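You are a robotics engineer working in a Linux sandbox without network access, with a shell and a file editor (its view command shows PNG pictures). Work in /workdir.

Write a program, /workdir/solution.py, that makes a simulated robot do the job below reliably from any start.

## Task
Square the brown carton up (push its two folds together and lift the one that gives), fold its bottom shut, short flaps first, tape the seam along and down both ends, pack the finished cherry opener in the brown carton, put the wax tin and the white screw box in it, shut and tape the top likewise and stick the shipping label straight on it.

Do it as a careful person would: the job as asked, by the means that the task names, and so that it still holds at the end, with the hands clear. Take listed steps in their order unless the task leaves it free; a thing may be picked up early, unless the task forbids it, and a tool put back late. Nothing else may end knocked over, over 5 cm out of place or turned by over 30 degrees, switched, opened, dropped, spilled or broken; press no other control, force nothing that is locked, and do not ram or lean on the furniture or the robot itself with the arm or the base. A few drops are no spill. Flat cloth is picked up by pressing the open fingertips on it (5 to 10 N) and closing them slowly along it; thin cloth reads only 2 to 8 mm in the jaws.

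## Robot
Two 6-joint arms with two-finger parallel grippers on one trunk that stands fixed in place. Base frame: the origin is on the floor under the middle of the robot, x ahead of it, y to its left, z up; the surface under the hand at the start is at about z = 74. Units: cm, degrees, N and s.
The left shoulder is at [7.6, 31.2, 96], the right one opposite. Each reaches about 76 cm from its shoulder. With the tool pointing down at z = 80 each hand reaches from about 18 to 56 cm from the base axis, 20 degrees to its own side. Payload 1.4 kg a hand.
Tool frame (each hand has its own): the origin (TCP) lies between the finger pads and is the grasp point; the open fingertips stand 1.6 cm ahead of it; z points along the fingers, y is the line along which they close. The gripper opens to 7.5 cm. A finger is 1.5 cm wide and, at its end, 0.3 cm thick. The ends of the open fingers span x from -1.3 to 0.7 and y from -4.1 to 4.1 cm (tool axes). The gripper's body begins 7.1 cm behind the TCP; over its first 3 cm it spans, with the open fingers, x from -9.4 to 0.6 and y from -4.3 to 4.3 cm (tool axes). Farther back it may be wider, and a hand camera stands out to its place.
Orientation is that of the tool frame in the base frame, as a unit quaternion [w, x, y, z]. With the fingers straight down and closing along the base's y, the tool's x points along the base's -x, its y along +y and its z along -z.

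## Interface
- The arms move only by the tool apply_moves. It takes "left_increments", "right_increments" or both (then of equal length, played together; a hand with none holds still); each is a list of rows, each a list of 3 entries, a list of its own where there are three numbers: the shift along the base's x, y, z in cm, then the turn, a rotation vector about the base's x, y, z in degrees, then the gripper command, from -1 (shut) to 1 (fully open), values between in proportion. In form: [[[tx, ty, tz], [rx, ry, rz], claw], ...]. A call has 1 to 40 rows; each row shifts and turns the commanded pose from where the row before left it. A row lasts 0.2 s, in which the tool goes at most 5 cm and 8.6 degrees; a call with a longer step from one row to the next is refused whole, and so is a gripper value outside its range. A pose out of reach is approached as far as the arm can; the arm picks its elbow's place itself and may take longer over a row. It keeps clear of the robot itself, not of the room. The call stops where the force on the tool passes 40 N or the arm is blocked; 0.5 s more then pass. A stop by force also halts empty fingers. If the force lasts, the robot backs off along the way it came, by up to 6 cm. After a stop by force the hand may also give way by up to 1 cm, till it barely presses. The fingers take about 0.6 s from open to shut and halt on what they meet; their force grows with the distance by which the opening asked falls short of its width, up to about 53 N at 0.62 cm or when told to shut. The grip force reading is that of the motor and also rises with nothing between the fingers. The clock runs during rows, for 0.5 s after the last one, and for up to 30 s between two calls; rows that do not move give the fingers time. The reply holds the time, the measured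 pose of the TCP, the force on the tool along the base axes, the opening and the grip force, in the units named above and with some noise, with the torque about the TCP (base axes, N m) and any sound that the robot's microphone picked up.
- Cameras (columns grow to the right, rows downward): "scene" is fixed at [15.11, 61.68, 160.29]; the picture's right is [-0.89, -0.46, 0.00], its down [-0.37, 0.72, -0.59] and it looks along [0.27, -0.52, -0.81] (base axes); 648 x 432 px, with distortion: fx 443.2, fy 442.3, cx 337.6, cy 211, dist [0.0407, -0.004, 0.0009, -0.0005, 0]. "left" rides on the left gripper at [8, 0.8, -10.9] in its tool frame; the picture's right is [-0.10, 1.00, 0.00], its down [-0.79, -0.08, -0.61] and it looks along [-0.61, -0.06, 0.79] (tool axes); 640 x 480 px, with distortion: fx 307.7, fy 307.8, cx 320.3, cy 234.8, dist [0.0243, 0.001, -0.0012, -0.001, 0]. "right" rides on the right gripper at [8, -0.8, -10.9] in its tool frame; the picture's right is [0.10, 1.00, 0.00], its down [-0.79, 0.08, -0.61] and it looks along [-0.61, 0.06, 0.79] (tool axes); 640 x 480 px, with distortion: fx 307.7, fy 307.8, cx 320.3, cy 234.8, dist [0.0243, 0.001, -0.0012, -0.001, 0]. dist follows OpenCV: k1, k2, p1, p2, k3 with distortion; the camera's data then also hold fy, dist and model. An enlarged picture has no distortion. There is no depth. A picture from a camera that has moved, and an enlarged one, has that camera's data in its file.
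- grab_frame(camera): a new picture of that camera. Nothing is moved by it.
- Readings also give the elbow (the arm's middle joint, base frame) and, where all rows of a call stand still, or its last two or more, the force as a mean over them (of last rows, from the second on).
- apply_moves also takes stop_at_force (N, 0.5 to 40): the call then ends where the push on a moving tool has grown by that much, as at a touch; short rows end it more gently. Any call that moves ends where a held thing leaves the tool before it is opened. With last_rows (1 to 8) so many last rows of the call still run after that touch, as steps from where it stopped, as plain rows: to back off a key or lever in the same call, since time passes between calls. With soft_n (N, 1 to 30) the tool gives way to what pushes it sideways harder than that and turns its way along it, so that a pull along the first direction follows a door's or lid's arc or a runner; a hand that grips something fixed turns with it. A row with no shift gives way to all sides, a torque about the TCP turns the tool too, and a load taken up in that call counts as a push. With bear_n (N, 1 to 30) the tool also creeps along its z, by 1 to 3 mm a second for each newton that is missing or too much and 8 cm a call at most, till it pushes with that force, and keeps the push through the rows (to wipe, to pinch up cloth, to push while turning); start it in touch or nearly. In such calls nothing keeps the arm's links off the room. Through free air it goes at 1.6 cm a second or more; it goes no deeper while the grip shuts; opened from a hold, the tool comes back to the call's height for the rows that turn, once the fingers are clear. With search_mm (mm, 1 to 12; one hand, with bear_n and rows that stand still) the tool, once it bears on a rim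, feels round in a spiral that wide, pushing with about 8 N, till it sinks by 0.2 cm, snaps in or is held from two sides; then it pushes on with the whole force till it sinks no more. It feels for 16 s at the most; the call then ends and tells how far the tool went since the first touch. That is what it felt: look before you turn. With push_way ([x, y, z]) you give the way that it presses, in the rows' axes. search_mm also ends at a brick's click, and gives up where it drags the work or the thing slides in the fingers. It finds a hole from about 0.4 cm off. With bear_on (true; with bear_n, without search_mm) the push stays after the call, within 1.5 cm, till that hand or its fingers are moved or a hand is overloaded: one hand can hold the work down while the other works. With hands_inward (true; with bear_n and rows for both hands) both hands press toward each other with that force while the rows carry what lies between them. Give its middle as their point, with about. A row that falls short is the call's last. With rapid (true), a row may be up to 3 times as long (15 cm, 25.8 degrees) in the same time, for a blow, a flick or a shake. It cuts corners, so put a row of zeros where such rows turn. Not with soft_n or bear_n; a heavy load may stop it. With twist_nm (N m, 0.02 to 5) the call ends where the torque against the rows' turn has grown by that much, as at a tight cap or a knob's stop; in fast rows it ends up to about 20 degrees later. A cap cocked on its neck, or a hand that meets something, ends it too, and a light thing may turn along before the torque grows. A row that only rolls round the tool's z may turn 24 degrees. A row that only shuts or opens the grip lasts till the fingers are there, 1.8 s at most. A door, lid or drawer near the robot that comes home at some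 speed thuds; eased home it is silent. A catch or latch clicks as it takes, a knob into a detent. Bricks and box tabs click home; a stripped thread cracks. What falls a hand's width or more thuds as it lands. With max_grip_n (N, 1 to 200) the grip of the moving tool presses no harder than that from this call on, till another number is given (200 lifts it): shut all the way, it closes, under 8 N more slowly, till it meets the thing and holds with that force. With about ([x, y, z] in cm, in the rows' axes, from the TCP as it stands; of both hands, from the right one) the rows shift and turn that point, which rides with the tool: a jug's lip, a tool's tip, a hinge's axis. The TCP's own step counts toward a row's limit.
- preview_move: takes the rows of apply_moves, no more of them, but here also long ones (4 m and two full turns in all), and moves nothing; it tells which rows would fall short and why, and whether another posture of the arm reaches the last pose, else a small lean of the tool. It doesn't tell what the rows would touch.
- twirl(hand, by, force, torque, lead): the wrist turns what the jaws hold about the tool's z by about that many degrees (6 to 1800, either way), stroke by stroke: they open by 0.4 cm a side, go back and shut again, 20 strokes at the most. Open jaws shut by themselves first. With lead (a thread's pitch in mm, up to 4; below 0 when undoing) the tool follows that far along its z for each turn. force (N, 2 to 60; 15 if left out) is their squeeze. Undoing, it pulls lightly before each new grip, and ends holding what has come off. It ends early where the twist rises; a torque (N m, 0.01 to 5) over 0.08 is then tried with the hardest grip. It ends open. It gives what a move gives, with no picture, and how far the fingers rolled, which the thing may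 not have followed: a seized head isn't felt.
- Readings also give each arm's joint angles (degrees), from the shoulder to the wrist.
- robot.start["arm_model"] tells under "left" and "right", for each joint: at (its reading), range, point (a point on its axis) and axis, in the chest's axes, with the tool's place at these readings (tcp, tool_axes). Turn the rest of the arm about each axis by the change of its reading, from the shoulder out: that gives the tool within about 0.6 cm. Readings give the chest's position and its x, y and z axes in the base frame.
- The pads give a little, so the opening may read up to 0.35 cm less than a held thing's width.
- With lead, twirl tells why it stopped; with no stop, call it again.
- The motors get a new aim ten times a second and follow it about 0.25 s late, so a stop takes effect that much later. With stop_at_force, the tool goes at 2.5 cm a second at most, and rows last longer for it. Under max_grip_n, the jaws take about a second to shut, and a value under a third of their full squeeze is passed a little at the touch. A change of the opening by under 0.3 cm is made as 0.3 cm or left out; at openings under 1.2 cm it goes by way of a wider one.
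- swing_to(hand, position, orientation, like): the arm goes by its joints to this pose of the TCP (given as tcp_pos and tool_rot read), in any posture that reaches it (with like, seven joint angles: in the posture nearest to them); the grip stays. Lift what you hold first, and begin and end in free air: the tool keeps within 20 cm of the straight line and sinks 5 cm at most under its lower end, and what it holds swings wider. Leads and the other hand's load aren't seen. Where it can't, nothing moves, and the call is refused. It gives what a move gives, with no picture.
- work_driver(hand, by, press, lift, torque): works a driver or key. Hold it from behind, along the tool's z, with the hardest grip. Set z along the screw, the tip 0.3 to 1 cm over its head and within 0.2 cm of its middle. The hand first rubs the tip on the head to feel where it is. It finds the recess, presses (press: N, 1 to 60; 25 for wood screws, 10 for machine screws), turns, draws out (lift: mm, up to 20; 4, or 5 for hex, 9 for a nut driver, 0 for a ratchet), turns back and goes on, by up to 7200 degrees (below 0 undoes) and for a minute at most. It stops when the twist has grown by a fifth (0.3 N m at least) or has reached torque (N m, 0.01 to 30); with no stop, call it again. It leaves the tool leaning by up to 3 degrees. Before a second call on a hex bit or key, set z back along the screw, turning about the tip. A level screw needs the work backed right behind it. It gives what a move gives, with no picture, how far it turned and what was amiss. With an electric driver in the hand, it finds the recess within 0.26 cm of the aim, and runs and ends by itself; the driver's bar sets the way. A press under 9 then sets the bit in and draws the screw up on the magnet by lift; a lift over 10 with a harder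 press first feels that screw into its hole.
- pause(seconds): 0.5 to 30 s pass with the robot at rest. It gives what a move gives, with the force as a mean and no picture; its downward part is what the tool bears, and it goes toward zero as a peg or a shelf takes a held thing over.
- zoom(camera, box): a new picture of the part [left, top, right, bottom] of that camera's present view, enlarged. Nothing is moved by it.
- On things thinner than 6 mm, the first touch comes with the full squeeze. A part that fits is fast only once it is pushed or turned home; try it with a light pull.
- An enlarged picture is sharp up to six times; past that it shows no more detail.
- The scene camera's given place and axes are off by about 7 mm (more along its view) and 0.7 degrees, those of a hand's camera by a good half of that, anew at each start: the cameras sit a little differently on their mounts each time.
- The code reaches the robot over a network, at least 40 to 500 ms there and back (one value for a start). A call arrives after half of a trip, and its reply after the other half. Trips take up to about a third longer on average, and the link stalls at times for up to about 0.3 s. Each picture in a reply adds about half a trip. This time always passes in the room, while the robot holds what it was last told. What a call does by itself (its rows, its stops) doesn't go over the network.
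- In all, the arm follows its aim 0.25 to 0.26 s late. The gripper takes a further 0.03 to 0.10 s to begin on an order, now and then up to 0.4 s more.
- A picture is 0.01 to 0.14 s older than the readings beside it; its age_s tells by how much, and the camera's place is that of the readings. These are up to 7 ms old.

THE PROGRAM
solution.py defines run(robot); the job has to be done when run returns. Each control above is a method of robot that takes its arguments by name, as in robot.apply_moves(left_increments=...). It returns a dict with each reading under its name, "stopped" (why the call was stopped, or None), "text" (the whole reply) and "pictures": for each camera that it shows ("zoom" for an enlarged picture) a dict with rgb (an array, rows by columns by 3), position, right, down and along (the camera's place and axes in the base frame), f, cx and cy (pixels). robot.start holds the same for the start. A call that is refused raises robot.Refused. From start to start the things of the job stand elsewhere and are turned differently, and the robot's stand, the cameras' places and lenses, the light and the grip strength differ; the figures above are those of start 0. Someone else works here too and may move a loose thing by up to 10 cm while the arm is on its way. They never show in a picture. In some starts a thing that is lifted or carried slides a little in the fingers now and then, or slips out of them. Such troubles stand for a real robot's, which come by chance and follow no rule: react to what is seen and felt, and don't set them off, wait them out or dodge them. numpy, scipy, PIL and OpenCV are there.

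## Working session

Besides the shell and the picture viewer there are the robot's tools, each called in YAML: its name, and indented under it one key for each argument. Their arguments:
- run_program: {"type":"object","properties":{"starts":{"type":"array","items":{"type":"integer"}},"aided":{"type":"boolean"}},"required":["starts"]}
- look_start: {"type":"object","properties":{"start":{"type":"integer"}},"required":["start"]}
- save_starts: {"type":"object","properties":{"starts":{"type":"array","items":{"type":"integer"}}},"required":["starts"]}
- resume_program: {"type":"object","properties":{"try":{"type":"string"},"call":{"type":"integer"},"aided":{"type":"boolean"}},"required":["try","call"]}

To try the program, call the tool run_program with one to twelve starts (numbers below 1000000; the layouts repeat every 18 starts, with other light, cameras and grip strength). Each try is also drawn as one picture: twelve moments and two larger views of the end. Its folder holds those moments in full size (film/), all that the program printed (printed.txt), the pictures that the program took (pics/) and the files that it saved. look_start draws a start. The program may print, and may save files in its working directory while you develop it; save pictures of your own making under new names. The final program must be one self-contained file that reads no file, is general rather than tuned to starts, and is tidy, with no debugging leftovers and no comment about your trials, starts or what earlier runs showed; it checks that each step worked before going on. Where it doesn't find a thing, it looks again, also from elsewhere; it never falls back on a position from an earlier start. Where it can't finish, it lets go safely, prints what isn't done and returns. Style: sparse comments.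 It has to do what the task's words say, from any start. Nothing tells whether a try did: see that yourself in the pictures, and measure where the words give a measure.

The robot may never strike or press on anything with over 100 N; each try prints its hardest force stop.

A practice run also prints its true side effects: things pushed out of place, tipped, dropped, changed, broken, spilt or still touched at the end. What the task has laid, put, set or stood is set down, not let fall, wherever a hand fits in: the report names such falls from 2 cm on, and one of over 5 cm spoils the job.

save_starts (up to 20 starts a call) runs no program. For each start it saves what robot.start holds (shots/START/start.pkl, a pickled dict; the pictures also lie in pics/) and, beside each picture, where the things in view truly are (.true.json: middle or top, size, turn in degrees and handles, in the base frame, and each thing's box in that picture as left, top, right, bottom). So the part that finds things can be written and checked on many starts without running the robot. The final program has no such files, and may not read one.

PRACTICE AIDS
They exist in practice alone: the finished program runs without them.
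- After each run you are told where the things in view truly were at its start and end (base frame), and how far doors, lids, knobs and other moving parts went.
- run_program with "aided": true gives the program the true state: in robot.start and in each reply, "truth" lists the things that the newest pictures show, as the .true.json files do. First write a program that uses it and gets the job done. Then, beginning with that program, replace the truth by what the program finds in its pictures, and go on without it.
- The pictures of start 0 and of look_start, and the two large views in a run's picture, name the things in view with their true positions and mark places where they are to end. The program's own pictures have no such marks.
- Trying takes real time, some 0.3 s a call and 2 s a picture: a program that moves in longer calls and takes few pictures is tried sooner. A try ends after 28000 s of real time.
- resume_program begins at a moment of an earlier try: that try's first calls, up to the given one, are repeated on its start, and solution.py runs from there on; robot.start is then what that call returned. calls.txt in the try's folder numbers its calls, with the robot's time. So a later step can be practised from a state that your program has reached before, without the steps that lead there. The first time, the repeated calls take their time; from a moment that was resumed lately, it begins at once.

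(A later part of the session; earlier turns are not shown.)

```bash
cd /workdir && cat src/70_hands.py src/50_eyes.py src/90_job.py
```

```text
# ---------------------------------------------------------------- carrying

ROLL_BALLS = vec(*sincos(np.arange(0, 360, 60)), 0, 0) * 3.2 + (-10.6, 5.95, GUN_RISE, 2.9)
GUN_BALLS = np.vstack([(0, 0, 1.4, 1.4), (0, 0, 4.4, 1.4), (-3, 2.5, GUN_RISE, 2.9), vec([-18, -21, -24, -28], HANDLE_Y, GUN_RISE, 1.7), ROLL_BALLS])
OPENER_BALLS = np.vstack([vec(*(OPENER_SIDE * (1, s) - 0.95 * unit(OPENER_SIDE ** 3 * (1, 8 * s))).T, 0.95, 0.95) for s in (1, 0, -1)])

# For each thing: the widths where it is held, the grip, its weight, the centre of that, and balls that cover it.
Heft = namedtuple("Heft", "widths grip weight centre balls")
HEFTS = {
    "gun": Heft([2.2, 3.7], 200, 4.0, vec(-12, 4.5, 2.6), GUN_BALLS),
    "opener": Heft([3.7], 200, 3.5, vec(-3, 0, 1.2), OPENER_BALLS),
    "tin": Heft([5.0], 20, 0.4, EZ, vec(*sincos(np.arange(0, 360, 60)), 0, 0) * 1.5 + (0, 0, 1.1, 1.1)),
    "label": Heft([0, 0.8], 200, 0, LABEL_RISE * EZ, vec(*grid((-2, 1.5, 4.7), (-2.8, 2.8)), LABEL_RISE, 1)),
    "box": Heft([4.0, 6.4], 15, 0.3, EZ, vec(*grid((-1.8, 0, 1.8), (-1, 1)), 1, 1)),
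}
APPROACH, REACH_IN = at(z=[-6, 0]), at(z=[-7, 0])


class Hands(Carton):
    """Picks things up, hands them over and sets them down."""

    def grasp(self, arm, name):
        heft = HEFTS[name]
        self.settle(arm)
        self.grip(arm, 0, heft.grip)
        if not heft.widths[0] - 0.6 < arm.opening < heft.widths[-1] + 0.6:
            raise Trouble(f"the {name} is not between the fingers")

    def hold(self, arm, name, grip):
        arm.load = Load(name, inv(grip), *HEFTS[name][2:])
        self.room.pop(name, None)

    def lose(self, arm):
        """Note the spot under the hand as the first to search."""
        name, arm.load = arm.load.name, None
        if name != "label":
            self.place[name] = at(*(pos(arm.pose) - self.middle(name))[:2]) @ self.place[name]

    def take(self, reply, may_droop=False):
        super().take(reply, may_droop)
        for arm in self.arms:
            if self.has_lost(arm):
                raise Slipped(f"the {arm.load.name} slipped")

    @staticmethod
    def has_lost(arm):
        return arm.load and arm.opening < HEFTS[arm.load.name].widths[0] - 0.8

    def rate_grips(self, arm, name, poses, width=OPEN):
        ways = poses[..., None, :, :] @ APPROACH
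        return merit_of(self.rate(arm, ways, 1.5, skip=("arms", name), width=width, touch=("top",)).min(-1))

    def pick(self, arm, name, grips, cost, width):
        """Take a thing by the best of some grips, which are poses in its frame."""
        steady = False
        for tries in range(5):
            ways = (self.place[name] @ grips)[:, None] @ APPROACH
            near = (norm(pos(ways[:, 0] - arm.goal), axis=1) < 2) & (norm(rotvec(ways[:, 0] @ inv(arm.goal)), axis=1) < 12)
            k = self.choose(arm, ways, cost - 0.3 * near, width=width, skip=("arms",), touch=("top", name), room=1.5)
            if tries and near[k]:
                break
            self.travel(arm, ways[k], width)
            last = self.middle(name)
            if not self.locate(name, [self.snap(arm)], last, 18) and not steady:
                self.find(name, arm)
                steady = norm(self.middle(name) - last) < 1.5
        else:
            raise Trouble(f"the {name} does not keep its place")
        self.move(arm.way(ways[k, 1] @ at(z=[-6, -3.5])))
        self.settle(arm)
        self.move(arm.way(ways[k, 1]), step=1)
        self.grasp(arm, name)
        self.hold(arm, name, grips[k])
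        x, y = grid((0, -2.5, 2.5), (0, -2.5, 2.5))
        lifts = at(x[:, None], y[:, None], [1.2, 4]) @ arm.goal
        self.move(arm.way(lifts[self.best(arm, lifts, np.hypot(x, y) / 3, skip=("arms",), touch=("top",), room=1.5)[1]]), step=0.7)

    def let_go(self, arm, width):
        name, pose = arm.load.name, arm.pose @ arm.load.pose
        arm.load = None
        self.move(arm.way(arm.goal), step=0.5)
        arm.relax()
        self.grip(arm, width)
        self.note(name, on_table((*pos(pose)[:2], yaw(pose))))

    def put(self, arm, places, cost=0):
        """Set the load down on the table, at the best of some places."""
        ways = at(z=[4, 1, -0.2]) @ places[:, None] @ inv(arm.load.pose)
        way = ways[self.choose(arm, ways, cost, skip=("arms",), touch=("top",), room=1.5)]
        self.travel(arm, way)
        self.settle(arm)
        self.move(arm.way(way), step=0.7)
        self.let_go(arm, min(arm.opening + 2.5, OPEN))
        self.move(arm.way(arm.goal @ APPROACH[0]))
        arm.idle = True

    def see_load(self, arm, views):
        """Measure how the load lies in the hand; it may have slid and swung in the fingers."""
        load, hand = arm.load, arm.pose
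        for view in views:
            self.orient(view, show_load=True)
        parts = KINDS[load.name].looks
        if load.name == "gun":
            from_above = all((inv(hand @ load.pose) @ view.pose)[2, 3] > 12 for view in views)
            parts = {blue: [HANDLE] + [HUB] * from_above, orange: [ROLL, LEADER, ROLLER]}

        def pose(x):
            return at(*x[:3]) @ turn(x[3:]) @ guess

        def model(x):
            return {colour: placed(hand @ pose(x), solids) for colour, solids in parts.items()}

        best = 0.33
        for slide, swing in sorted(vec(*grid(np.arange(-9, 10, 3), (0, -15, 15, -35, 35))), key=lambda by: norm(by / (1, 6))):
            guess = ry(swing) @ load.pose @ at(slide)
            if best < 0.45 and (not slide or distance(pos(inv(guess)), KINDS[load.name].bulk[0]) < 2):
                x, match = fit(views, model, np.zeros(6), (1, 0.5, 0.7, 1.5, 6, 2), (40, 24, 14, 8, 5, 4))
                match -= 0.1 * bool(slide or swing)
                if match > best:
                    best, arm.load = match, load._replace(pose=pose(x))
        if arm.load is load:
            raise Slipped(f"the {load.name} was not seen in the hand")

    def meeting(self, giver, grip, places):
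        """The best of some places for the other hand to take the load by a grip: its merit, the grip and the place."""
        taker = self.other(giver)
        self.hold(taker, giver.load.name, grip)
        ways = [(arm, places[:, None] @ inv(arm.load.pose) @ REACH_IN) for arm in self.arms]
        rating = np.min([self.rate(arm, way, 4, skip=("arms",)) for arm, way in ways], (0, 2))
        good = np.argsort(rating)[-200:]
        postures = [(arm, arm.solve(way[good, 1])[0]) for arm, way in ways]
        (left, radii), (right, _) = (arm.balls(q, 6) for arm, q in postures)
        apart = [ball_gap(a[:, :FOREARM_END], radii[:FOREARM_END], b, radii) / 3 for a, b in ((left, right), (right, left))]
        merit = np.min([rating[good], *apart], 0) - sum(norm(q - arm.q, axis=1) for arm, q in postures) / 2000
        taker.load = None
        return merit.max(), grip, places[good[merit.argmax()]]

    def hand_over(self, giver, places, grips):
        taker, name = self.other(giver), giver.load.name
        _, grip, place = max((self.meeting(giver, grip, places) for grip in grips), key=lambda option: option[0])
        self.travel(giver, place @ inv(giver.load.pose))
        self.travel(taker, place @ grip @ REACH_IN[0], 6)
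        self.see_load(giver, [self.snap(taker)])
        self.move(taker.way(giver.pose @ giver.load.pose @ grip @ REACH_IN), step=1.5)
        self.grasp(taker, name)
        if min(abs(taker.opening - width) for width in HEFTS[name].widths) > 0.45:
            raise Trouble("the fingers shut on those of the other hand")
        self.hold(taker, name, grip)
        giver.load = None
        self.move(giver.way(giver.goal), taker.way(taker.goal), step=0.7, batch=3)
        self.grip(giver, 6)
        self.move(giver.way(giver.goal @ REACH_IN[0]), step=1.5)
        giver.idle = True


# ---------------------------------------------------------------- looking

# Varied postures of the right arm that face the table; the left arm takes their mirror images.
SURVEY = np.array([(7, 2, 116, 60, 11, -50), (66, -11, 153, -4, -43, -75), (50, 32, 79, 60, -9, 6),
                   (64, 25, 88, 78, -21, 99), (-4, -20, 152, 37, 56, 46), (0, -38, 116, 79, 31, 26)])
UNSEEN = [block((0, 100), (-60, 60), (0, 84)), block((48, 100), (-36, 31), (0, 101)), block((27, 100), (35, 90), (0, 95)),
          block((52, 100), (38, 90), (0, 108)), block((-90, 100), (-90, -42.5), (0, 200))]


class Eyes(Motion):
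    """Finds things with the hand cameras."""

    def __init__(self, robot):
        super().__init__(robot)
        for arm in self.arms:
            arm.camera = inv(arm.pose) @ View(robot.start["pictures"][arm.name]).pose
            arm.cast = np.zeros(2)
        self.place = {}

    def snap(self, arm):
        time.sleep(0.25)  # pictures are older than the readings, so let the arm come to rest
        view = View(self.robot.grab_frame(camera=arm.name)["pictures"][arm.name], arm.cast)
        other = self.other(arm)
        view.arm, view.raw, view.opening, view.other = arm, arm.raw, arm.opening, (other.raw, other.opening)
        self.orient(view)
        return view

    def orient(self, view, show_load=False):
        """Place a view's camera and hide what the robot covers in it."""
        arm, other = view.arm, self.other(view.arm)
        hand = arm.tool(view.raw + arm.offset)
        view.pose = hand @ arm.camera
        raw, opening = view.other
        centres, radii = other.balls(raw + other.offset, opening)
        covers = np.arange(BARE_ARM if show_load else len(radii))
        if show_load and other.load:
            covers = covers[norm(centres[covers] - pos(view.pose), axis=1) < norm(pos(other.pose - view.pose)) + 2]
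        view.hidden = view.rim | view.paint(placed(hand, hand_solids(view.opening)) + [PLATFORM], 4)
        view.hidden |= view.paint_balls(centres[covers], radii[covers])

    def find_fingertips(self, arm, views):
        """Set the camera's colour cast by the grey gripper, and its place by the two open fingertips."""
        arm.cast += np.median([[tone[420:, 250:390].mean() for tone in view.tones()[:2]] for view in views], 0)
        light = np.log(np.sort([view.rgb.max(2) for view in views], 0)[-3:].mean(0) + 6)
        wedge = cv2.fillConvexPoly(np.zeros((31, 31)), np.array([(14, 13), (17, 13), (21, 30), (2, 30)]), 1)
        view, tips, rays = views[0], vec(0.35, [-4, 4], 1.6), []
        view.pose = arm.camera
        for tip, side in zip(view.project(tips), (1, -1)):
            near = tip + vec(*grid(np.arange(-60, 61), np.arange(-50, 51)))
            score = sample(cv2.filter2D(light, -1, (cv2.blur(wedge, (5, 5)) - wedge)[:, ::side]), near)
            rays.append(view.ray(np.average(near, 0, ramp(score / score.max(), 0.9, 1))))
        depths = np.linalg.lstsq(vec(-rays[0], rays[1]), tips[1] - tips[0], rcond=None)[0]
        arm.camera = at(*(tips - rays * depths[:, None]).mean(0) - pos(arm.camera)) @ arm.camera

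    def calibrate(self, views):
        """Find the flat carton, and with it how each arm and camera truly stands."""
        for arm in self.arms:
            self.find_fingertips(arm, [view for view in views if view.arm is arm])
        for view in views:
            self.orient(view)
        flat, cameras = carton_solids(FLAT), [arm.camera for arm in self.arms]

        def model(x):
            for arm, camera, own in zip(self.arms, cameras, x[3:].reshape(2, -1)):
                arm.offset, arm.base, arm.camera = own[:6].copy(), at(*own[6:9]), turn(own[9:]) @ camera
            for view in views:
                view.pose = view.arm.tool(view.raw + view.arm.offset) @ view.arm.camera
            return {brown: placed(on_table(x) @ at(z=LYING), flat)}

        place = search(views, brown, flat, TABLE, (5, 90), (-60, 50), np.arange(-44, 45, 4), count=1, cell=1.0)[0]
        spread = np.r_[4, 4, 5, np.tile([2] * 6 + [0.5] * 6, 2)]
        x, match = fit(views, model, np.r_[place, np.zeros(24)], spread, (48, 36, 24, 14, 8, 5, 4))
        if match < 0.6:
            raise Trouble("the flat carton was not found")
        for view in views:
            self.orient(view)
        return x[:3]

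    def viewpoint(self, arm, points, span=(22, 34), way=EZ, cone=40, skip=()):
        """A hand pose whose camera sees some points, above the fingers, from about a given direction."""
        count, draw, points = 3000, self.random, np.atleast_2d(points)
        target = points.mean(0)
        out = unit(unit(way) + unit(draw.randn(count, 3)) * sincos(cone)[0] * draw.rand(count, 1) ** 0.4)
        eyes = target + out * draw.uniform(*span, (count, 1))
        facing = rz(np.degrees(np.arctan2(out[:, 1], out[:, 0]))) @ ry(180 + np.degrees(np.arccos(out[:, 2])))
        cameras = at(*eyes.T) @ facing @ rz(draw.uniform(0, 360, count)) @ rx(-19 if len(points) == 1 else -12)
        poses = cameras @ inv(arm.camera)
        rating = self.rate(arm, poses, room=4)
        sight = target + (eyes - target)[:, None] * np.linspace(0.2, 1, 12)[:, None]
        for solid in [PLATFORM] + [s for name, solids in self.room.items() if name not in skip for s in solids]:
            rating[distance(sight, solid).min(1) < 1.5] *= 0.3
        x, y, z = apply(inv(cameras), points).T
        framed = ((np.abs(x) < 0.95 * z) & (np.abs(y + 0.23 * z) < 0.47 * z)).mean(0)
        merit = rating + 2 * out @ unit(way) + 4 * framed - norm(arm.solve(poses)[0] - arm.q, axis=1) / 400
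        if rating.max() < 0.15:
            raise Trouble(f"the {arm.name} camera cannot be brought there")
        return poses[np.argmax(merit - 9 * (rating < 0.15))]

    def look(self, arm, target, *where, **how):
        self.travel(arm, self.viewpoint(arm, target, *where, **how))
        arm.idle = not arm.load
        return self.snap(arm)

    def note(self, name, pose):
        self.place[name] = pose
        self.room[name] = placed(pose, KINDS[name].bulk)

    def middle(self, name):
        return apply(self.place.get(name, self.place["table"]), corners(KINDS[name].bulk).mean(0))

    def against_table(self, view):
        """A view without the walls, the floor and the leaflet, which are all pale."""
        view, top = copy(view), looks("table", self.place["table"])[green]
        view.hidden = view.hidden | ~view.paint(top) | view.paint(self.room.get("leaflet", []))
        return view

    def locate(self, name, views, middle, reach, least=0.5):
        """Note where a thing lies within a region of the table; False if the views do not show it there."""
        kind, known, lost = KINDS[name], self.place.get(name), name in self.place and name not in self.room
        colour, solids = next(iter(kind.looks.items()))
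        colour, solids, height = kind.mark or (colour, solids, corners(solids)[:, 2].max())
        lays, under = rz([0, 60, 120] if name == "box" else [0]), [name, "top", "table", "feeder", "unseen"]
        spreads = [(2, 2, 0, 0, 0, 10 if len(kind.yaws) > 1 else 0.5)]
        if name == "gun" and known is not None and (lost or known[2, 2] < 0.9999):  # it fell, perhaps across something
            solids, lays, under, spreads = [HANDLE], GUN_LAYS, [name, "top", "opener", "tin"], spreads + [(2, 2, 3, 8, 8, 10)]
        taken = [solid for other, parts in self.room.items() if other not in under for solid in parts]
        plain = [self.against_table(view) for view in views] if name in ("label", "box") else views
        places = search(plain, colour, solids, TABLE + height, *vec(middle[:2] - reach, middle[:2] + reach), kind.yaws, taken)
        guesses, best = [on_table(place) @ lay for place in places for lay in lays], 0
        if name in self.room:
            guesses = [known] + [guess for guess in guesses if name != "gun" or norm(rotvec(guess @ inv(known))) < 70]
        for doubt, spread in zip((0, 0.04), spreads):
            for guess in guesses:
                centre = apply(guess, corners(kind.bulk).mean(0))

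                def pose(x):
                    return at(*centre + x[:3]) @ turn(x[3:]) @ at(*-centre) @ guess

                x, match = fit(views, lambda x: looks(name, pose(x)), np.zeros(6), spread, (18, 12, 8, 5, 4))
                in_sight = np.any([view.sees(apply(pose(x), corners(kind.bulk))) for view in views], 0).mean()
                match = match * (ramp(in_sight, 0.2, 0.55) if lost else 1) - doubt
                merit = match + 0.3 * in_sight + 0.07 * (guess is known)
                if match > least and merit > best + 0.03:
                    best = merit
                    self.note(name, pose(x))
        return best > 0

    def find(self, name, arm):
        """Look at a thing's last place, then ever farther round."""
        last, views = self.middle(name), []
        spots = pos(self.place["table"]) + vec(*grid([-14, 16], [-34, 0, 34]), 2)
        for k, target in enumerate([last] * 2 + sorted(spots, key=lambda p: norm(p - last))):
            eye = arm if abs(target[1]) < 15 else self.arms[int(target[1] < 0)]
            with suppress(Trouble):
                views.append(self.look(eye, target, (22, 34) if k == 0 else (32, 48), EZ - 0.2 * k % 0.6 * EX, 50, (name, "feeder")))
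                if (k or name in self.room) and self.locate(name, views[-2:], target, 30):
                    return self.place[name]
        raise Trouble(f"the {name} was not found")

    def find_table(self, views):
        """Things cover most of the table, so start from how far its colour extends."""
        points = vec(*np.meshgrid(np.arange(5, 100, 0.5), np.arange(-70, 70, 0.5)), TABLE)
        share, count = shown(views, green, points)
        (_, right), (far, left) = np.percentile(points[share * count > 1.5, :2], (0.5, 99.5), axis=0)
        place, match = fit(views, lambda x: {green: placed(on_table(x), KINDS["table"].looks[green])},
                           (far - TABLE_HALF[0], (left + right) / 2, 0), (4, 2, 2), (30, 18, 12, 8, 5))
        if match < 0.15:
            raise Trouble("the table's edges were not found")
        self.note("table", on_table(place))

    def survey(self):
        self.room, views = {"unseen": UNSEEN, "top": [TABLE_TOP]}, []
        for arm in self.arms:
            self.rest(arm)
        for arm in self.arms:
            for q in SURVEY * vec(-arm.side, 1, 1, 1, -arm.side, -arm.side):
                self.travel(arm, arm.tool(q))
                views.append(self.snap(arm))
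            for x in (36, 64):
                views.append(self.look(arm, vec(x, 35 * arm.side - 4, TABLE), (36, 50), cone=50, skip=("unseen",)))
            self.rest(arm)
        carton = self.calibrate(views)
        self.room["carton"] = placed(on_table(carton) @ at(z=LYING), carton_solids(FLAT))
        self.find_table(views)
        found = {name: self.locate(name, views, pos(self.place["table"]), TABLE_HALF + 1, 0.45) for name in list(KINDS)[1:]}
        if found["leaflet"]:
            del self.room["unseen"]
        for name in found:
            if not found[name]:
                self.find(name, self.left)
        self.room.pop("unseen", None)
        self.room["feeder"] = placed(self.place["label"], [FEEDER])
        return carton


# ---------------------------------------------------------------- the job

ATTEMPTS = 8


class Job(Labelling):
    @property
    def troubles(self):
        return Trouble, self.robot.Refused, ValueError, IndexError, cv2.error  # the last three: a picture showed nothing to fit

    def steps(self):
        return [("look round", self.look_round), ("square the carton up", self.square_up),
                ("turn its bottom up", lambda: self.turn_carton(1)),
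                ("fold the bottom's short flaps", self.fold_short_flaps),
                ("fold the bottom's long flaps", self.fold_long_flaps),
                ("tape the bottom", self.tape_seam), ("turn the carton upright", self.turn_upright),
                ("pack the opener", lambda: self.pack("opener")), ("put the tin in", lambda: self.pack("tin")),
                ("put the screw box in", lambda: self.pack("box")),
                ("fold the top's short flaps", self.fold_short_flaps),
                ("fold the top's long flaps", self.fold_long_flaps),
                ("tape the top", self.tape_seam), ("stick the label on", self.stick_label),
                ("put the tape gun back", self.tidy_gun)]

    def work(self):
        steps = self.steps()
        for k, (_, step) in enumerate(steps):
            try:
                self.attempt(step)
            except self.troubles as trouble:
                print(f"Stopped: {trouble}. Not done: " + "; ".join(name for name, _ in steps[k:]) + ".")
                break
        self.clear_hands()

    def clear_hands(self):
        """Set down whatever is still held and draw both arms away."""
        if any(arm.load and arm.load.name == "gun" for arm in self.arms):
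            with suppress(*self.troubles):
                self.bring_gun(ON_TABLE)
        for arm in self.arms:
            if arm.load:
                name, (x, y, spin) = arm.load.name, grid(*[np.arange(-18, 19, 3)] * 2, np.arange(-180, 180, 30))
                middle, lays = at(*self.middle(name)), np.array(GUN_LAYS[::2] if name == "gun" else [HERE])
                places = at(x, y) @ middle @ rz(spin) @ inv(middle) @ self.place[name] @ lays[:, None]
                with suppress(*self.troubles):
                    self.put(arm, places.reshape(-1, 4, 4), np.tile(norm(vec(x, y, spin / 6), axis=1) / 30, len(lays)))
        for arm in self.arms * 2:
            with suppress(*self.troubles):
                self.rest(arm)

    def attempt(self, step):
        for failures in range(ATTEMPTS):
            self.failures = failures
            try:
                return step()
            except self.troubles as trouble:
                self.back_off(trouble)
                if failures == ATTEMPTS - 1:
                    raise

    def back_off(self, trouble):
        """Stop pushing, free the empty hands, and draw each back where it is most in the clear."""
        for arm in self.arms:
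            arm.relax()
            if self.has_lost(arm) or arm.load and isinstance(trouble, Slipped) and arm.opening < 0.5:
                self.lose(arm)
            if not arm.load:
                arm.width = min(arm.opening + 2, OPEN)
        with suppress(*self.troubles):
            self.move(*[arm.way(arm.goal) for arm in self.arms], step=0.5)
        for arm in self.arms:
            ways = at(*(unit(self.random.randn(200, 1, 3) + EZ) * np.c_[[1, 2.5, 4]]).transpose(2, 0, 1)) @ arm.pose
            with suppress(*self.troubles):
                if self.rate(arm, arm.pose[None])[0] < 0.5:
                    self.move(arm.way(ways[self.rate(arm, ways, 4).sum(1).argmax()]), step=1)
                self.anchor(arm, arm.command(arm.q, 0 * EZ))


def run(robot):
    Job(robot).work()
```

```bash
cd /workdir && cat src/20_arms.py src/40_things.py
```

```text
# ---------------------------------------------------------------- arms

JOINT_LOW = vec(-148, -88, 18, -88, -88, -118)
JOINT_HIGH = vec(148, 118, 175, 88, 88, 118)
JOINT_AXES = (2, 1, 1, 1, 2, 0)
JOINT_GIVE = np.degrees(1 / vec(80, 80, 80, 10, 10, 10))  # degrees per N m
UNREAD_GIVE = vec(0.1, 0.1, 0.1, 0.1, 0.1, 0.1)  # flex behind the motors, as a share of their own
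MOST_SAG = 4.6
MOST_DROOP = 4.5  # a hand that ends a call much farther from its command, and reads little force, counts as blocked
OPEN = 7.5
DOWN = ry(180)
TIP = vec(-0.3, 0, 1.6)
BY_TIP = at(*-TIP)

# Balls (x, y, z, radius) that cover the links, by the link's number.
LINK_BALLS = {
    1: np.array([(0, 0, 0, 5), (0, 0, 7, 4.5), (0, 0, 13, 4.5), (0, 0, 20, 4.5), (0, 0, 26.4, 5)]),
    2: np.array([(4, 0, 5, 4.5), (10, 0, 6, 4), (15, 0, 6, 4), (20, 0, 6, 4)]),
    3: np.array([(0, 0, 0, 4.8), (4, 0, 3, 4.3), (7.4, 0, 6, 4.5)]),
}
BODY_BALLS = np.array([(-4.4, 0, -16.6, 4.5), (-4.4, 0, -12, 3.6), (-2, 2.3, -8.3, 2.8), (-2, -2.3, -8.3, 2.8), (-6.8, 2.3, -8.3, 2.8),
                       (-6.8, -2.3, -8.3, 2.8), (8.3, 0, -12, 2.2), (5, 0, -12.7, 1.5), (2.2, 0, -12.7, 1.5)])
FINGER_BALLS = np.array([(0.3, 0.1, 1.2, 0.4), (-0.9, 0.1, 1.2, 0.4), (0, 0.2, -0.6, 0.7), (-1.6, 0.2, -0.8, 0.7),
                         (-0.5, 0.7, -2.6, 1.2), (-2.8, 0.7, -3, 1.2), (-1, 1.2, -5, 1.7), (-4.8, 1.2, -5.4, 1.7),
                         (-8, 1.4, -6.8, 1.7)])
UPPER_ARM, FOREARM_END, CAMERA_BALL, BARE_ARM = 5, 12, 18, 39

Load = namedtuple("Load", "name pose weight centre balls")


def hand_balls(width):
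    return np.vstack([BODY_BALLS] + [(FINGER_BALLS + (0, width / 2, 0, 0)) * (1, s, 1, 1) for s in (1, -1)])


def links(side, q):
    """The frames of the six links and of the tool."""
    q = np.moveaxis(q, -1, 0)
    frames = [at(6, 30 * side, 96) @ rz(q[0])]
    for step in (at(2) @ ry(q[1]), at(z=26.4) @ ry(q[2] - 90), at(24.5, 0, 6) @ ry(q[3]),
                 at(7.4) @ rz(q[4]), rx(q[5]), ry(90) @ at(4.4, 0, 16.63)):
        frames.append(frames[-1] @ step)
    return frames


def joints(side, T):
    """Joint angles for a tool pose, and how much farther the arm could stretch."""
    wrist = apply(T, vec(-4.4, 0, -16.63)) - vec(6, 30 * side, 96)
    swing = np.arctan2(wrist[..., 1], wrist[..., 0])
    M = rz(-np.degrees(swing)) @ T @ ry(-90)
    pitch = np.arctan2(-M[..., 2, 0], M[..., 0, 0])
    out = norm(wrist[..., :2], axis=-1) - 2 - 7.4 * np.cos(pitch)
    up = wrist[..., 2] + 7.4 * np.sin(pitch)
    a, b, d = 26.4, np.hypot(24.5, 6), np.hypot(out, up)
    shoulder = np.arctan2(out, up) - np.arccos(np.clip((a * a + d * d - b * b) / (2 * a * d), -1, 1))
    elbow = np.pi - np.arccos(np.clip((a * a + b * b - d * d) / (2 * a * b), -1, 1)) + np.arctan2(6, 24.5)
    return np.degrees(vec(swing, shoulder, elbow, pitch - shoulder - elbow + np.pi / 2,
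                          np.arcsin(np.clip(M[..., 1, 0], -1, 1)), np.arctan2(-M[..., 1, 2], M[..., 1, 1]))), a + b - d


class Arm:
    """One arm. Poses and angles are the true ones: the readings corrected by the calibration."""

    def __init__(self, name, reply):
        self.name, self.side = name, 1 if name == "left" else -1
        self.offset, self.base = np.zeros(6), HERE
        self.trim, self.width, self.load, self.idle = np.zeros(6), OPEN, None, False
        self.sent = None
        self.read(reply)
        self.relax()

    def read(self, reply):
        w, *xyz = reply[self.name + "_tool_rot"]
        self.read_pose = at(*reply[self.name + "_tcp_pos"])
        self.read_pose[:3, :3] = Rotation.from_quat([*xyz, w]).as_matrix()
        self.opening = reply[self.name + "_opening"]
        motors = joints(self.side, self.read_pose)[0]
        if self.sent is None:
            self.sent = links(self.side, motors + (self.opening > 1.4) * self.carrying(motors) * JOINT_GIVE)[-1]
        self.lag = joints(self.side, self.sent)[0] - motors
        self.raw = motors - UNREAD_GIVE * self.lag

    def relax(self):
        self.goal, self.push, self.point = self.pose, np.zeros(3), TIP

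    @property
    def q(self):
        return self.raw + self.offset

    @property
    def pose(self):
        return self.tool(self.q)

    def tool(self, q):
        return self.base @ links(self.side, q)[-1]

    def solve(self, T, push=0 * EZ, point=TIP):
        """Joint angles for a pose and their margin to the limits, below 0 if it is out of reach."""
        q, spare = joints(self.side, inv(self.base) @ T)
        motors = np.array([q - self.offset, self.motors(q, push, point)])
        return q, np.minimum(np.minimum(motors - JOINT_LOW, JOINT_HIGH - motors).min((0, -1)), 6 * spare)

    def levers(self, q, point):
        """Joint torques per newton at a point of the tool."""
        frames = links(self.side, q)
        p = apply(frames[-1], point)
        return np.stack([np.cross(F[..., :3, k], p - pos(F)) / 100 for F, k in zip(frames, JOINT_AXES)], -2)

    def carrying(self, q):
        if not self.load:
            return 0
        return self.levers(q, apply(self.load.pose, self.load.centre))[..., 2] * self.load.weight

    def motors(self, q, push, point):
        """The angles to ask for, so that the soft joints stand at q while the hand pushes."""
        torque = (self.levers(q, point) * push[..., None, :]).sum(-1) if push.any() else 0
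        return q - self.offset + (torque + self.carrying(q)) * JOINT_GIVE * (1 + UNREAD_GIVE)

    def sag(self, q):
        return norm(pos(self.tool(q + self.carrying(q) * JOINT_GIVE) - self.tool(q)), axis=-1) if self.load else 0

    def command(self, q, push):
        return links(self.side, np.clip(self.motors(q, push, self.point) + self.trim, JOINT_LOW + 0.5, JOINT_HIGH - 0.5))[-1]

    def eased(self, q):
        """The command to end a call on, with a light push let off as far as MOST_SAG needs."""
        commands = self.command(q + np.zeros((11, 1)), np.outer(np.linspace(1, 0, 11), self.push))
        far = norm(pos(commands - links(self.side, q - self.offset)[-1]), axis=1) > MOST_SAG - 0.7
        return commands[far[:-1].sum() * (norm(self.push) < 12)]

    def closing(self, command):
        """A call's last commands: a hand that droops ends with a short lift, which the joints' friction shows as force."""
        q = joints(self.side, command)[0]
        droop = pos(command - self.tool(2 * q + self.offset - self.motors(q + self.offset, self.push, self.point)))
        return at(z=vec(-1, -1, -1, 0.3) * (norm(droop) > MOST_DROOP and droop[2] > 2)) @ command

    def only_droops(self, aim, stop):
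        """Whether the robot called this arm blocked just because its load holds the hand so far below its aim."""
        miss = pos(aim - self.read_pose)
        return self.load and f"({self.name} hand): the arm was blocked" in stop and norm(miss[:2]) < 4.5 and miss[2] < 12

    def felt(self):
        """The push that the joints' lag shows."""
        weight = 1 / vec(0.5, 0.8, 0.8, 0.08, 0.08, 0.08)
        torque = self.lag / JOINT_GIVE - self.carrying(self.q)
        return np.linalg.lstsq(self.levers(self.q, self.point) * weight[:, None], torque * weight, rcond=None)[0]

    def balls(self, q, width=None):
        frames = links(self.side, q)
        parts = [*LINK_BALLS.items(), (6, hand_balls(self.width if width is None else width))]
        if self.load:
            parts.append((6, np.c_[apply(self.load.pose, self.load.balls[:, :3]), self.load.balls[:, 3]]))
        centres = np.concatenate([apply(frames[k], b[:, :3]) for k, b in parts], -2) + pos(self.base)
        return centres, np.concatenate([b[:, 3] for _, b in parts])

    def aimed_balls(self, poses, push):
        """Where a pushing arm is told to be, which is what the robot keeps clear of itself."""
        return self.balls(self.motors(self.solve(poses)[0], push, TIP) + self.offset, 0)

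    def way(self, poses, push=(0, 0, 0), point=None):
        """A straight way through poses, pushing at a point of the tool."""
        poses = np.reshape(poses, (-1, 4, 4))
        push = np.reshape(push, (-1, 3))
        count = max(len(poses), len(push))
        return self, poses * np.ones((count, 1, 1)), push * np.ones((count, 1)), self.point if point is None else point


def ball_gap(a, radii_a, b, radii_b):
    squares = (a ** 2).sum(-1)[..., None] + (b ** 2).sum(-1)[..., None, :] - 2 * a @ np.swapaxes(b, -1, -2)
    return (np.sqrt(np.abs(squares)) - radii_a[:, None] - radii_b).min((-1, -2))


def merit_of(rating):
    return np.minimum(rating, 4 * rating - 1)


PLATFORM = block((-12, 16), (-40.5, 40.5), (81, 89))
MAST_RADIUS = 4


class Motion:
    """Moves the arms round whatever self.room holds."""

    def __init__(self, robot):
        self.robot = robot
        self.arms = self.left, self.right = Arm("left", robot.start), Arm("right", robot.start)
        self.room = {}
        self.heard = ""
        self.failures = 0
        self.random = np.random.RandomState(0)

    @property
    def daring(self):
        """How far a plan may cut into the margins of the arms' models."""
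        return 0.2 + 0.05 * self.failures

    def other(self, arm):
        return self.right if arm is self.left else self.left

    def take(self, reply, may_droop=False):
        """Read a reply; raise if the call ended early."""
        short = re.findall(r"(left|right) hand out of reach", reply["text"])
        self.heard += " " + str(reply.get("heard", ""))
        aims = {arm: arm.sent for arm in self.arms}
        for arm in self.arms:
            if reply["stopped"] or arm.name in short:
                arm.sent = None
            arm.read(reply)
        if may_droop and any(arm.only_droops(aim, reply["stopped"] or "") for arm, aim in aims.items()):
            for arm, aim in aims.items():
                self.anchor(arm, aim)
        elif reply["stopped"] or short:
            for arm in self.arms:
                arm.relax()
            why = reply["stopped"] or "a pose was out of reach"
            raise (Slipped if "left the tool" in why else Trouble)(why)

    def pause(self, seconds):
        self.take(self.robot.pause(seconds=seconds))

    def anchor(self, arm, aim):
        """Set the commanded pose anew, since a stop leaves it only roughly known."""
        with suppress(self.robot.Refused):
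            reply = self.robot.swing_to(hand=arm.name, position=pos(aim).tolist(),
                                        orientation=np.roll(Rotation.from_matrix(aim[:3, :3]).as_quat(), 1).tolist())
            arm.sent = aim
            self.take(reply)

    def send(self, commands, lead=4.9, batch=35, **options):
        """Play each arm's commanded poses together, in rows no longer than the robot takes."""
        paths = {arm: np.concatenate([[arm.sent], poses]) for arm, poses in commands.items()}
        parts = np.max([np.maximum(norm(np.diff(pos(P), axis=0), axis=1) / 4.9, norm(rotvec(P[1:] @ inv(P[:-1])), axis=1) / 8.5)
                        for P in paths.values()], 0)
        parts = np.r_[parts[0] * max(4.9 / lead, 1), parts[1:]].astype(int) + 1
        paths = {arm: np.concatenate([P[:1]] + [between(A, B, np.arange(1, n + 1) / n) for A, B, n in zip(P, P[1:], parts)])
                 for arm, P in paths.items()}
        laden = any(arm.load and arm.load.weight > 2 for arm in paths)
        for first in range(0, parts.sum(), batch):
            rows, asked = {}, {}
            for arm, P in paths.items():
                P = P[first:first + batch + 1]
                P = asked[arm] = np.array([*[arm.sent] * bool(first), *P, *arm.closing(P[-1])]) if laden else P
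                steps = zip(np.diff(pos(P), axis=0).tolist(), rotvec(P[1:] @ inv(P[:-1])).tolist())
                rows[arm.name + "_increments"] = [[*step, float(2 * arm.width / OPEN - 1)] for step in steps]
            reply = self.robot.apply_moves(**rows, **options)
            played = max(map(int, re.findall(r"hand out of reach.*?row (\d+)", reply["text"])), default=-1)
            for arm, P in asked.items():
                arm.sent = P[played]
            self.take(reply, laden)

    def move(self, *ways, step=2.0, spin=6.0, **options):
        """Follow straight ways with one hand, or with both in step."""
        count = max(len(w[1]) for w in ways)
        stations = np.arange(count + 1)
        paths = [(arm, np.concatenate([[arm.goal], P])[np.minimum(stations, len(P))],
                  np.vstack([arm.push, F])[np.minimum(stations, len(P))], point) for arm, P, F, point in ways]
        parts = np.max([np.max([norm(np.diff(apply(P, point), axis=0), axis=1) / step, norm(np.diff(F, axis=0), axis=1) / (3 * step),
                                norm(rotvec(P[1:] @ inv(P[:-1])), axis=1) / spin], 0) for _, P, F, point in paths], 0).astype(int) + 1
        shares = [np.arange(1, n + 1) / n for n in parts]
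        commands = {}
        for arm, P, F, point in paths:
            q, margin = arm.solve(np.concatenate([between(A, B, s) for A, B, s in zip(P, P[1:], shares)]))
            if margin.min() < -6:
                raise Trouble(f"the {arm.name} hand cannot reach its way")
            arm.point = point
            commands[arm] = arm.command(q, np.vstack([a + np.outer(s, b - a) for a, b, s in zip(F, F[1:], shares)]))
        for arm, P, F, _ in paths:
            arm.goal, arm.push = P[-1], F[-1]
        if any(arm.push.any() for arm in commands):
            commands = {arm: np.array([*P, P[-1], arm.eased(arm.solve(arm.goal)[0])]) for arm, P in commands.items()}
        self.send(commands, 1.5 * step, **options)

    def shift(self, arm, by, **options):
        self.move(arm.way(at(*by) @ arm.goal), **options)

    def settle(self, *arms, within=0.25):
        """Trim away what friction leaves between the hands and their goals."""
        for _ in range(3):
            misses = {arm: norm(apply(arm.pose - arm.goal, arm.point)) for arm in arms}
            late = [arm for arm in arms if misses[arm] > within]
            if not late:
                return
            for arm in late:
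                if misses[arm] > 1 and norm(arm.felt() - arm.push) > 11:
                    raise Trouble(f"the {arm.name} hand meets something")
                arm.trim = arm.trim + 0.7 * np.clip(arm.solve(arm.goal)[0] - arm.q, -1.5, 1.5)
            self.move(*[arm.way(arm.goal, arm.push) for arm in late])

    def grip(self, arm, width, force=None):
        arm.width = width
        self.move(arm.way(arm.goal, arm.push), **({"max_grip_n": force} if force else {}))

    def clearance(self, arm, q, skip=(), width=None, touch=()):
        """The least gap between the arm at q and all else; its fingertips and load may touch the things named."""
        centres, radii = arm.balls(q, arm.opening if width is None and arm.load else width)
        wrist = centres[..., FOREARM_END, 1::-1] - (30 * arm.side, 6)  # the arm whirls round if this nears the shoulder's axis
        gaps = [(norm(centres[..., :2], axis=-1) - radii - MAST_RADIUS).min(-1), (wrist * vec(*sincos(q[..., 0]))).sum(-1) - 3,
                (distance(centres, PLATFORM) - radii)[..., UPPER_ARM:].min(-1), distance(centres[..., CAMERA_BALL, :], PLATFORM) - 3.8,
                ball_gap(centres[..., FOREARM_END:, :], radii[FOREARM_END:], centres[..., :UPPER_ARM, :], radii[:UPPER_ARM])]
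        other = self.other(arm)
        if "arms" not in skip:
            gaps.append(ball_gap(centres, radii, *other.balls(other.q, other.opening)))
        spared = np.where((radii < 1) | (np.arange(len(radii)) >= BARE_ARM), -99, radii)
        gaps += [(distance(centres, solid) - (spared if name in touch else radii)).min(-1)
                 for name, solids in self.room.items() if name not in skip for solid in solids]
        return np.min(gaps, 0)

    def rate(self, arm, poses, room=2.5, push=0 * EZ, point=TIP, **how):
        """How comfortably the arm stands at each pose: 1 at best, below 0 where it cannot."""
        q, margin = arm.solve(poses, push, point)
        rating = np.asarray(np.minimum(margin / 12, np.minimum(MOST_SAG - arm.sag(q), 1)))
        near = rating > -0.3 - self.daring
        rating[near] = np.minimum(rating[near], self.clearance(arm, q[near], **how) / room)
        return rating

    def best(self, arm, ways, cost=0, **how):
        """The best of several ways, each a stack of poses: its rating and its number."""
        rating = self.rate(arm, ways, **how).reshape(len(ways), -1).min(1)
        k = np.argmax(merit_of(rating) - cost - (rating < -self.daring))
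        return rating[k], k

    def choose(self, arm, ways, cost=0, **how):
        rating, k = self.best(arm, ways, cost, **how)
        if rating < -self.daring:
            raise Trouble(f"the {arm.name} hand has no room to work")
        return k

    def route(self, arm, goal, room=2.7):
        """Joint angles to pass on the way to a goal, found by growing a tree from each end."""
        width = arm.opening if arm.load else max(arm.width, arm.opening)
        ends = np.array([arm.solve(arm.goal)[0], goal])
        tight = self.clearance(arm, ends, width=width) - 0.3
        pace = vec(1, 1, 1, 0.7, 0.6, 0.5)

        def free(a, b):
            """For stacks of joint-space lines, the share of each that is free."""
            count = int(norm((b - a) * pace, axis=-1).max() / 3.5) + 2
            q = a[:, None] + (b - a)[:, None] * np.linspace(0, 1, count + 1)[1:, None]
            need = np.minimum((tight + 0.06 * norm((q[..., None, :] - ends) * pace, axis=-1)).min(-1), room)
            return np.cumprod(self.clearance(arm, q, width=width) >= need, 1).mean(1)

        if free(ends[:1], ends[1:])[0] == 1:
            return ends
        trees = [[[ends[0]]], [[ends[1]]]]
        for attempt in range(30):
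            grown, facing = trees[attempt % 2], trees[1 - attempt % 2]
            aims = ends[0] + np.outer(self.random.rand(30), ends[1] - ends[0])
            aims[:8] = grown[0][0]
            aims[:16] = arm.solve(at(*(7 * self.random.randn(16, 3) + 8 * EZ).T) @ arm.tool(aims[:16]))[0]
            aims[16:] += self.random.randn(14, 6) * (14 + attempt) / pace
            aims, room = np.clip(aims, JOINT_LOW + vec(8, 8, 25, 8, 8, 8), JOINT_HIGH - 8), 0.95 * room

            def nearest(tree, targets):
                tips = np.array([path[-1] for path in tree])
                k = norm((tips - targets[:, None]) * pace, axis=2).argmin(1)
                return [tree[i] for i in k], tips[k]

            stems, tips = nearest(grown, aims)
            shares = free(tips, aims)
            tips = tips + (aims - tips) * shares[:, None]
            new = [stem + [tip] for stem, tip in zip(stems, tips)]
            grown += [path for path, share in zip(new, shares) if share > 0]
            rests, meets = nearest(facing, tips)
            paths = [np.array(a + b[::-1]) for a, b, share in zip(new, rests, free(tips, meets)) if share == 1]
            if paths:
                path = min(paths, key=lambda p: norm(np.diff(p, axis=0) * pace, axis=1).sum())
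                return path[::-1] if attempt % 2 else path
        raise Trouble(f"the {arm.name} arm finds no free way")

    def travel(self, arm, way, width=None):
        """Go through free air to a pose, or to the start of a way; the other arm makes room for all of it if it is idle."""
        way = np.reshape(way, (-1, 4, 4))
        goals, margins = arm.solve(way)
        if margins[0] < -3:
            raise Trouble(f"the {arm.name} hand cannot reach its goal")
        other = self.other(arm)
        if ball_gap(*arm.balls(goals, width), *other.balls(other.q)).min() < 3 and other.idle:
            self.rest(other)
        arm.width, arm.idle = arm.width if width is None else width, False
        path = self.route(arm, goals[0])
        q = np.vstack([np.linspace(a, b, 60) for a, b in zip(path, path[1:])])
        P = arm.tool(q)
        rows = np.maximum(norm(np.diff(pos(P), axis=0), axis=1) / 4.5, norm(rotvec(P[1:] @ inv(P[:-1])), axis=1) / 7.8)
        rows = np.r_[0, np.cumsum(np.maximum(rows, np.abs(np.diff(q, axis=0)).max(1) / 9))]
        marks = np.r_[np.linspace(0, max(rows[-1] - 0.4, 0), int(rows[-1]) + 2)[1:], rows[-1]]
        q = vec(*[np.interp(marks, rows, angles) for angles in q.T])
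        arm.goal, arm.push, arm.point, arm.trim = way[0], np.zeros(3), TIP, np.zeros(6)
        self.send({arm: arm.command(q, np.zeros(3))})

    def rest(self, arm):
        """Draw the arm up and aside."""
        self.travel(arm, arm.tool(vec(5 + 5 * arm.side, -25, 95, 55, 0, 0)))


# ---------------------------------------------------------------- things

TABLE, TABLE_HALF = 74.0, vec(31.5, 47.3)
TABLE_TOP = block((-90, 150), (-150, 150), (0, TABLE))


def brown(red, yellow, bright):
    return ramp(red + yellow, 0.2, 0.36) * ramp(red, 0.0, 0.08) * ramp(bright, 25, 45)


def cherry(red, yellow, bright):
    return ramp(red, 0.24, 0.32) * ramp(red - 0.7 * yellow, 0, 0.06)


def green(red, yellow, bright):
    return ramp(-red, 0.03, 0.09) * ramp(yellow - red, 0.08, 0.16) * ramp(yellow, -0.08, 0)


def blue(red, yellow, bright):
    return ramp(-red - yellow, 0.25, 0.5) * ramp(-yellow, 0.05, 0.2)


def orange(red, yellow, bright):
    return ramp(yellow, 0.38, 0.5) * ramp(red, 0.16, 0.24)


def lemon(red, yellow, bright):
    return ramp(yellow - 2 * np.abs(red), 0.05, 0.25) * ramp(yellow, 0.25, 0.45)


def lemon_or_glare(red, yellow, bright):
    return np.maximum(lemon(red, yellow, bright), ramp(bright, 205, 235) * ramp(-red, -0.12, -0.06))


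def white(red, yellow, bright):
    return ramp(-np.abs(red) - np.abs(yellow), -0.24, -0.14) * ramp(bright, 105, 165)


def white_or_blue(red, yellow, bright):
    return (1 - green(red, yellow, bright)) * ramp(-red - yellow, -0.25, -0.12) * ramp(bright + 60 * np.minimum(yellow, 0), 55, 85)


def on_table(x):
    return at(x[0], x[1], TABLE) @ rz(x[2])


BOARD, FLAT = 0.36, 2
LONG, WIDE, HIGH, FLAP = 30.0, 16.4, 12.1, 8.3
LYING = WIDE / 2 + BOARD


def carton_solids(shear=90, bottom=(0, 0, 0, 0), top=(0, 0, 0, 0)):
    """The carton about its middle, front wall toward -z, bottom toward -x. Flap angles: front, left, back, right."""
    wall, solids = at(0, (WIDE * sincos(shear)[1] - LONG) / 2, -WIDE / 2), []
    for i, (length, bend) in enumerate(((LONG, 180 - shear), (WIDE, shear)) * 2):
        half = HIGH / 2 - BOARD * (i % 2)
        solids.append(block((-HIGH / 2, HIGH / 2), (-0.1, length + 0.1), (-BOARD, 0), wall))
        for end, angles in ((-1, bottom), (1, top)):
            solids.append(block((0, end * FLAP), (0.15, length - 0.15), (-BOARD / 2, BOARD / 2),
                                wall @ at(end * half, 0, -BOARD / 2) @ ry(-end * angles[i])))
        wall = wall @ at(y=length) @ rx(bend)
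    return solids


# The gun lying on its side plate: the roller stands on the origin, the handle points toward -x.
GUN_RISE, HANDLE_Y, GUN_MIDDLE = 2.9, 3.45, vec(-14.1, 5.1, 0)
HANDLE = prism([(HANDLE_Y + y, GUN_RISE + z) for s in (1, -1) for y, z in s * vec([1.1, 0.7, -0.7, -1.1], [1.45, 1.85, 1.85, 1.45])],
               -29.4, -16.8, rz(90) @ rx(90))
ROLL, HUB, ROLLER = drum(-10.6, 5.95, 5.4, 0.5, 5.3), drum(-10.6, 5.95, 3.4, 5.3, 5.4), drum(0, 0, 1.2, 0.5, 5.3, 10)
CREST = prism([p[:2] for p in ROLL.corners[:20] if p[1] > 7.5], 0.5, 5.3)  # what the plate leaves in sight of the roll
LEADER = prism([(-6.3, 9.1), (-6.4, 9), (-1.1, -0.5), (-1, -0.4)], 0.5, 5.3)
# A dropped gun may point either way, and rest on its plate, its roller, its open side or its roll.
GUN_LAYS = [at(-23.1, HANDLE_Y, rise) @ rz(spin) @ ry(-pitch) @ rx(roll) @ at(23.1, -HANDLE_Y, -GUN_RISE)
            for roll, pitch, rise in ((0, 0, GUN_RISE), (90, 7, 1.9), (180, 0, 2.7), (270, 21, 3.3)) for spin in (0, 180)]

OPENER_SIDE = np.array([(-13.9, 3), (-13, 5.5), (-11, 6.6), (-8, 7.25), (-5, 7), (-2, 6.3), (1, 5.1), (3.5, 3.9),
                        (5.3, 2.55), (10, 2.45), (11.5, 3.3), (13, 3.1), (13.8, 2)])
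OPENER = [prism(np.vstack([part, part[::-1] * (1, -1)]), 0, 1.9) for part in (OPENER_SIDE[:9], OPENER_SIDE[8:10], OPENER_SIDE[9:])]
BRACKET = block((-6, -1), (-6.6, 6.6), (0, 4.1))
TIN_HIGH = 2.2
TIN, BOX = drum(0, 0, 2.5, 0, TIN_HIGH), block((-2.75, 2.75), (-2, 2), (0, 2))
LABEL_RISE = 7.5
LABEL = block((-5.7, 5.7), (-3.8, 3.8), (LABEL_RISE, LABEL_RISE + 0.02))

# looks: solids by colour; mark: what is searched for first, and at which height; bulk: what the arms keep off.
Kind = namedtuple("Kind", "looks mark yaws bulk")
KINDS = {
    "table": Kind({green: [block(*np.outer(TABLE_HALF, (-1, 1)), (-0.02, 0))]}, None, [0],
                  [block((-150, 60), (-90, -47.3), (-60, 150)), block((32, 60), (-90, 90), (-60, 150)),
                   block((-14, 60), (47.3, 120), (-60, 16.5)), block((12, 60), (49, 120), (0, 34))]),
    "leaflet": Kind({white: [block((0, 0.3), (-21, 21), (0, 29.7), ry(27))]}, (white, [block((0, 2.5), (-21, 21), (0, 1))], 0),
                    np.arange(-24, 25, 3), [block((0, 12), (-21, 21), (0, 29.7), ry(27))]),
    "gun": Kind({blue: [HANDLE, HUB], orange: [ROLL]}, (blue, [HANDLE, HUB], 4.8), np.arange(0, 360, 5),
                [HANDLE, block((-6, 1.2), (-1.2, 4), (0, 5.8))]
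                + [block((-5, 5), (-2.7, 2.7), (0, 5.4), at(-10.6, 5.95) @ rz(angle)) for angle in (0, 60, 120)]),
    "opener": Kind({brown: OPENER}, None, np.arange(0, 360, 6), OPENER + [BRACKET]),
    "tin": Kind({lemon: [TIN]}, None, [0], [TIN]),
    "label": Kind({white: [LABEL]}, None, np.arange(-60, 61, 6), [LABEL]),
    "box": Kind({white_or_blue: [BOX]}, (white_or_blue, [BOX], 1), np.arange(0, 180, 15), [BOX]),
}
FEEDER = block((-3.3, 8.5), (-6, 6), (0, LABEL_RISE))


def looks(name, pose):
    parts = KINDS[name].looks
    if name == "gun" and pose[2, 2] < 0.9:
        parts = {blue: [HANDLE], orange: [CREST if pose[2, 2] < -0.7 else ROLL]}
    return {colour: placed(pose, solids) for colour, solids in parts.items()}
```

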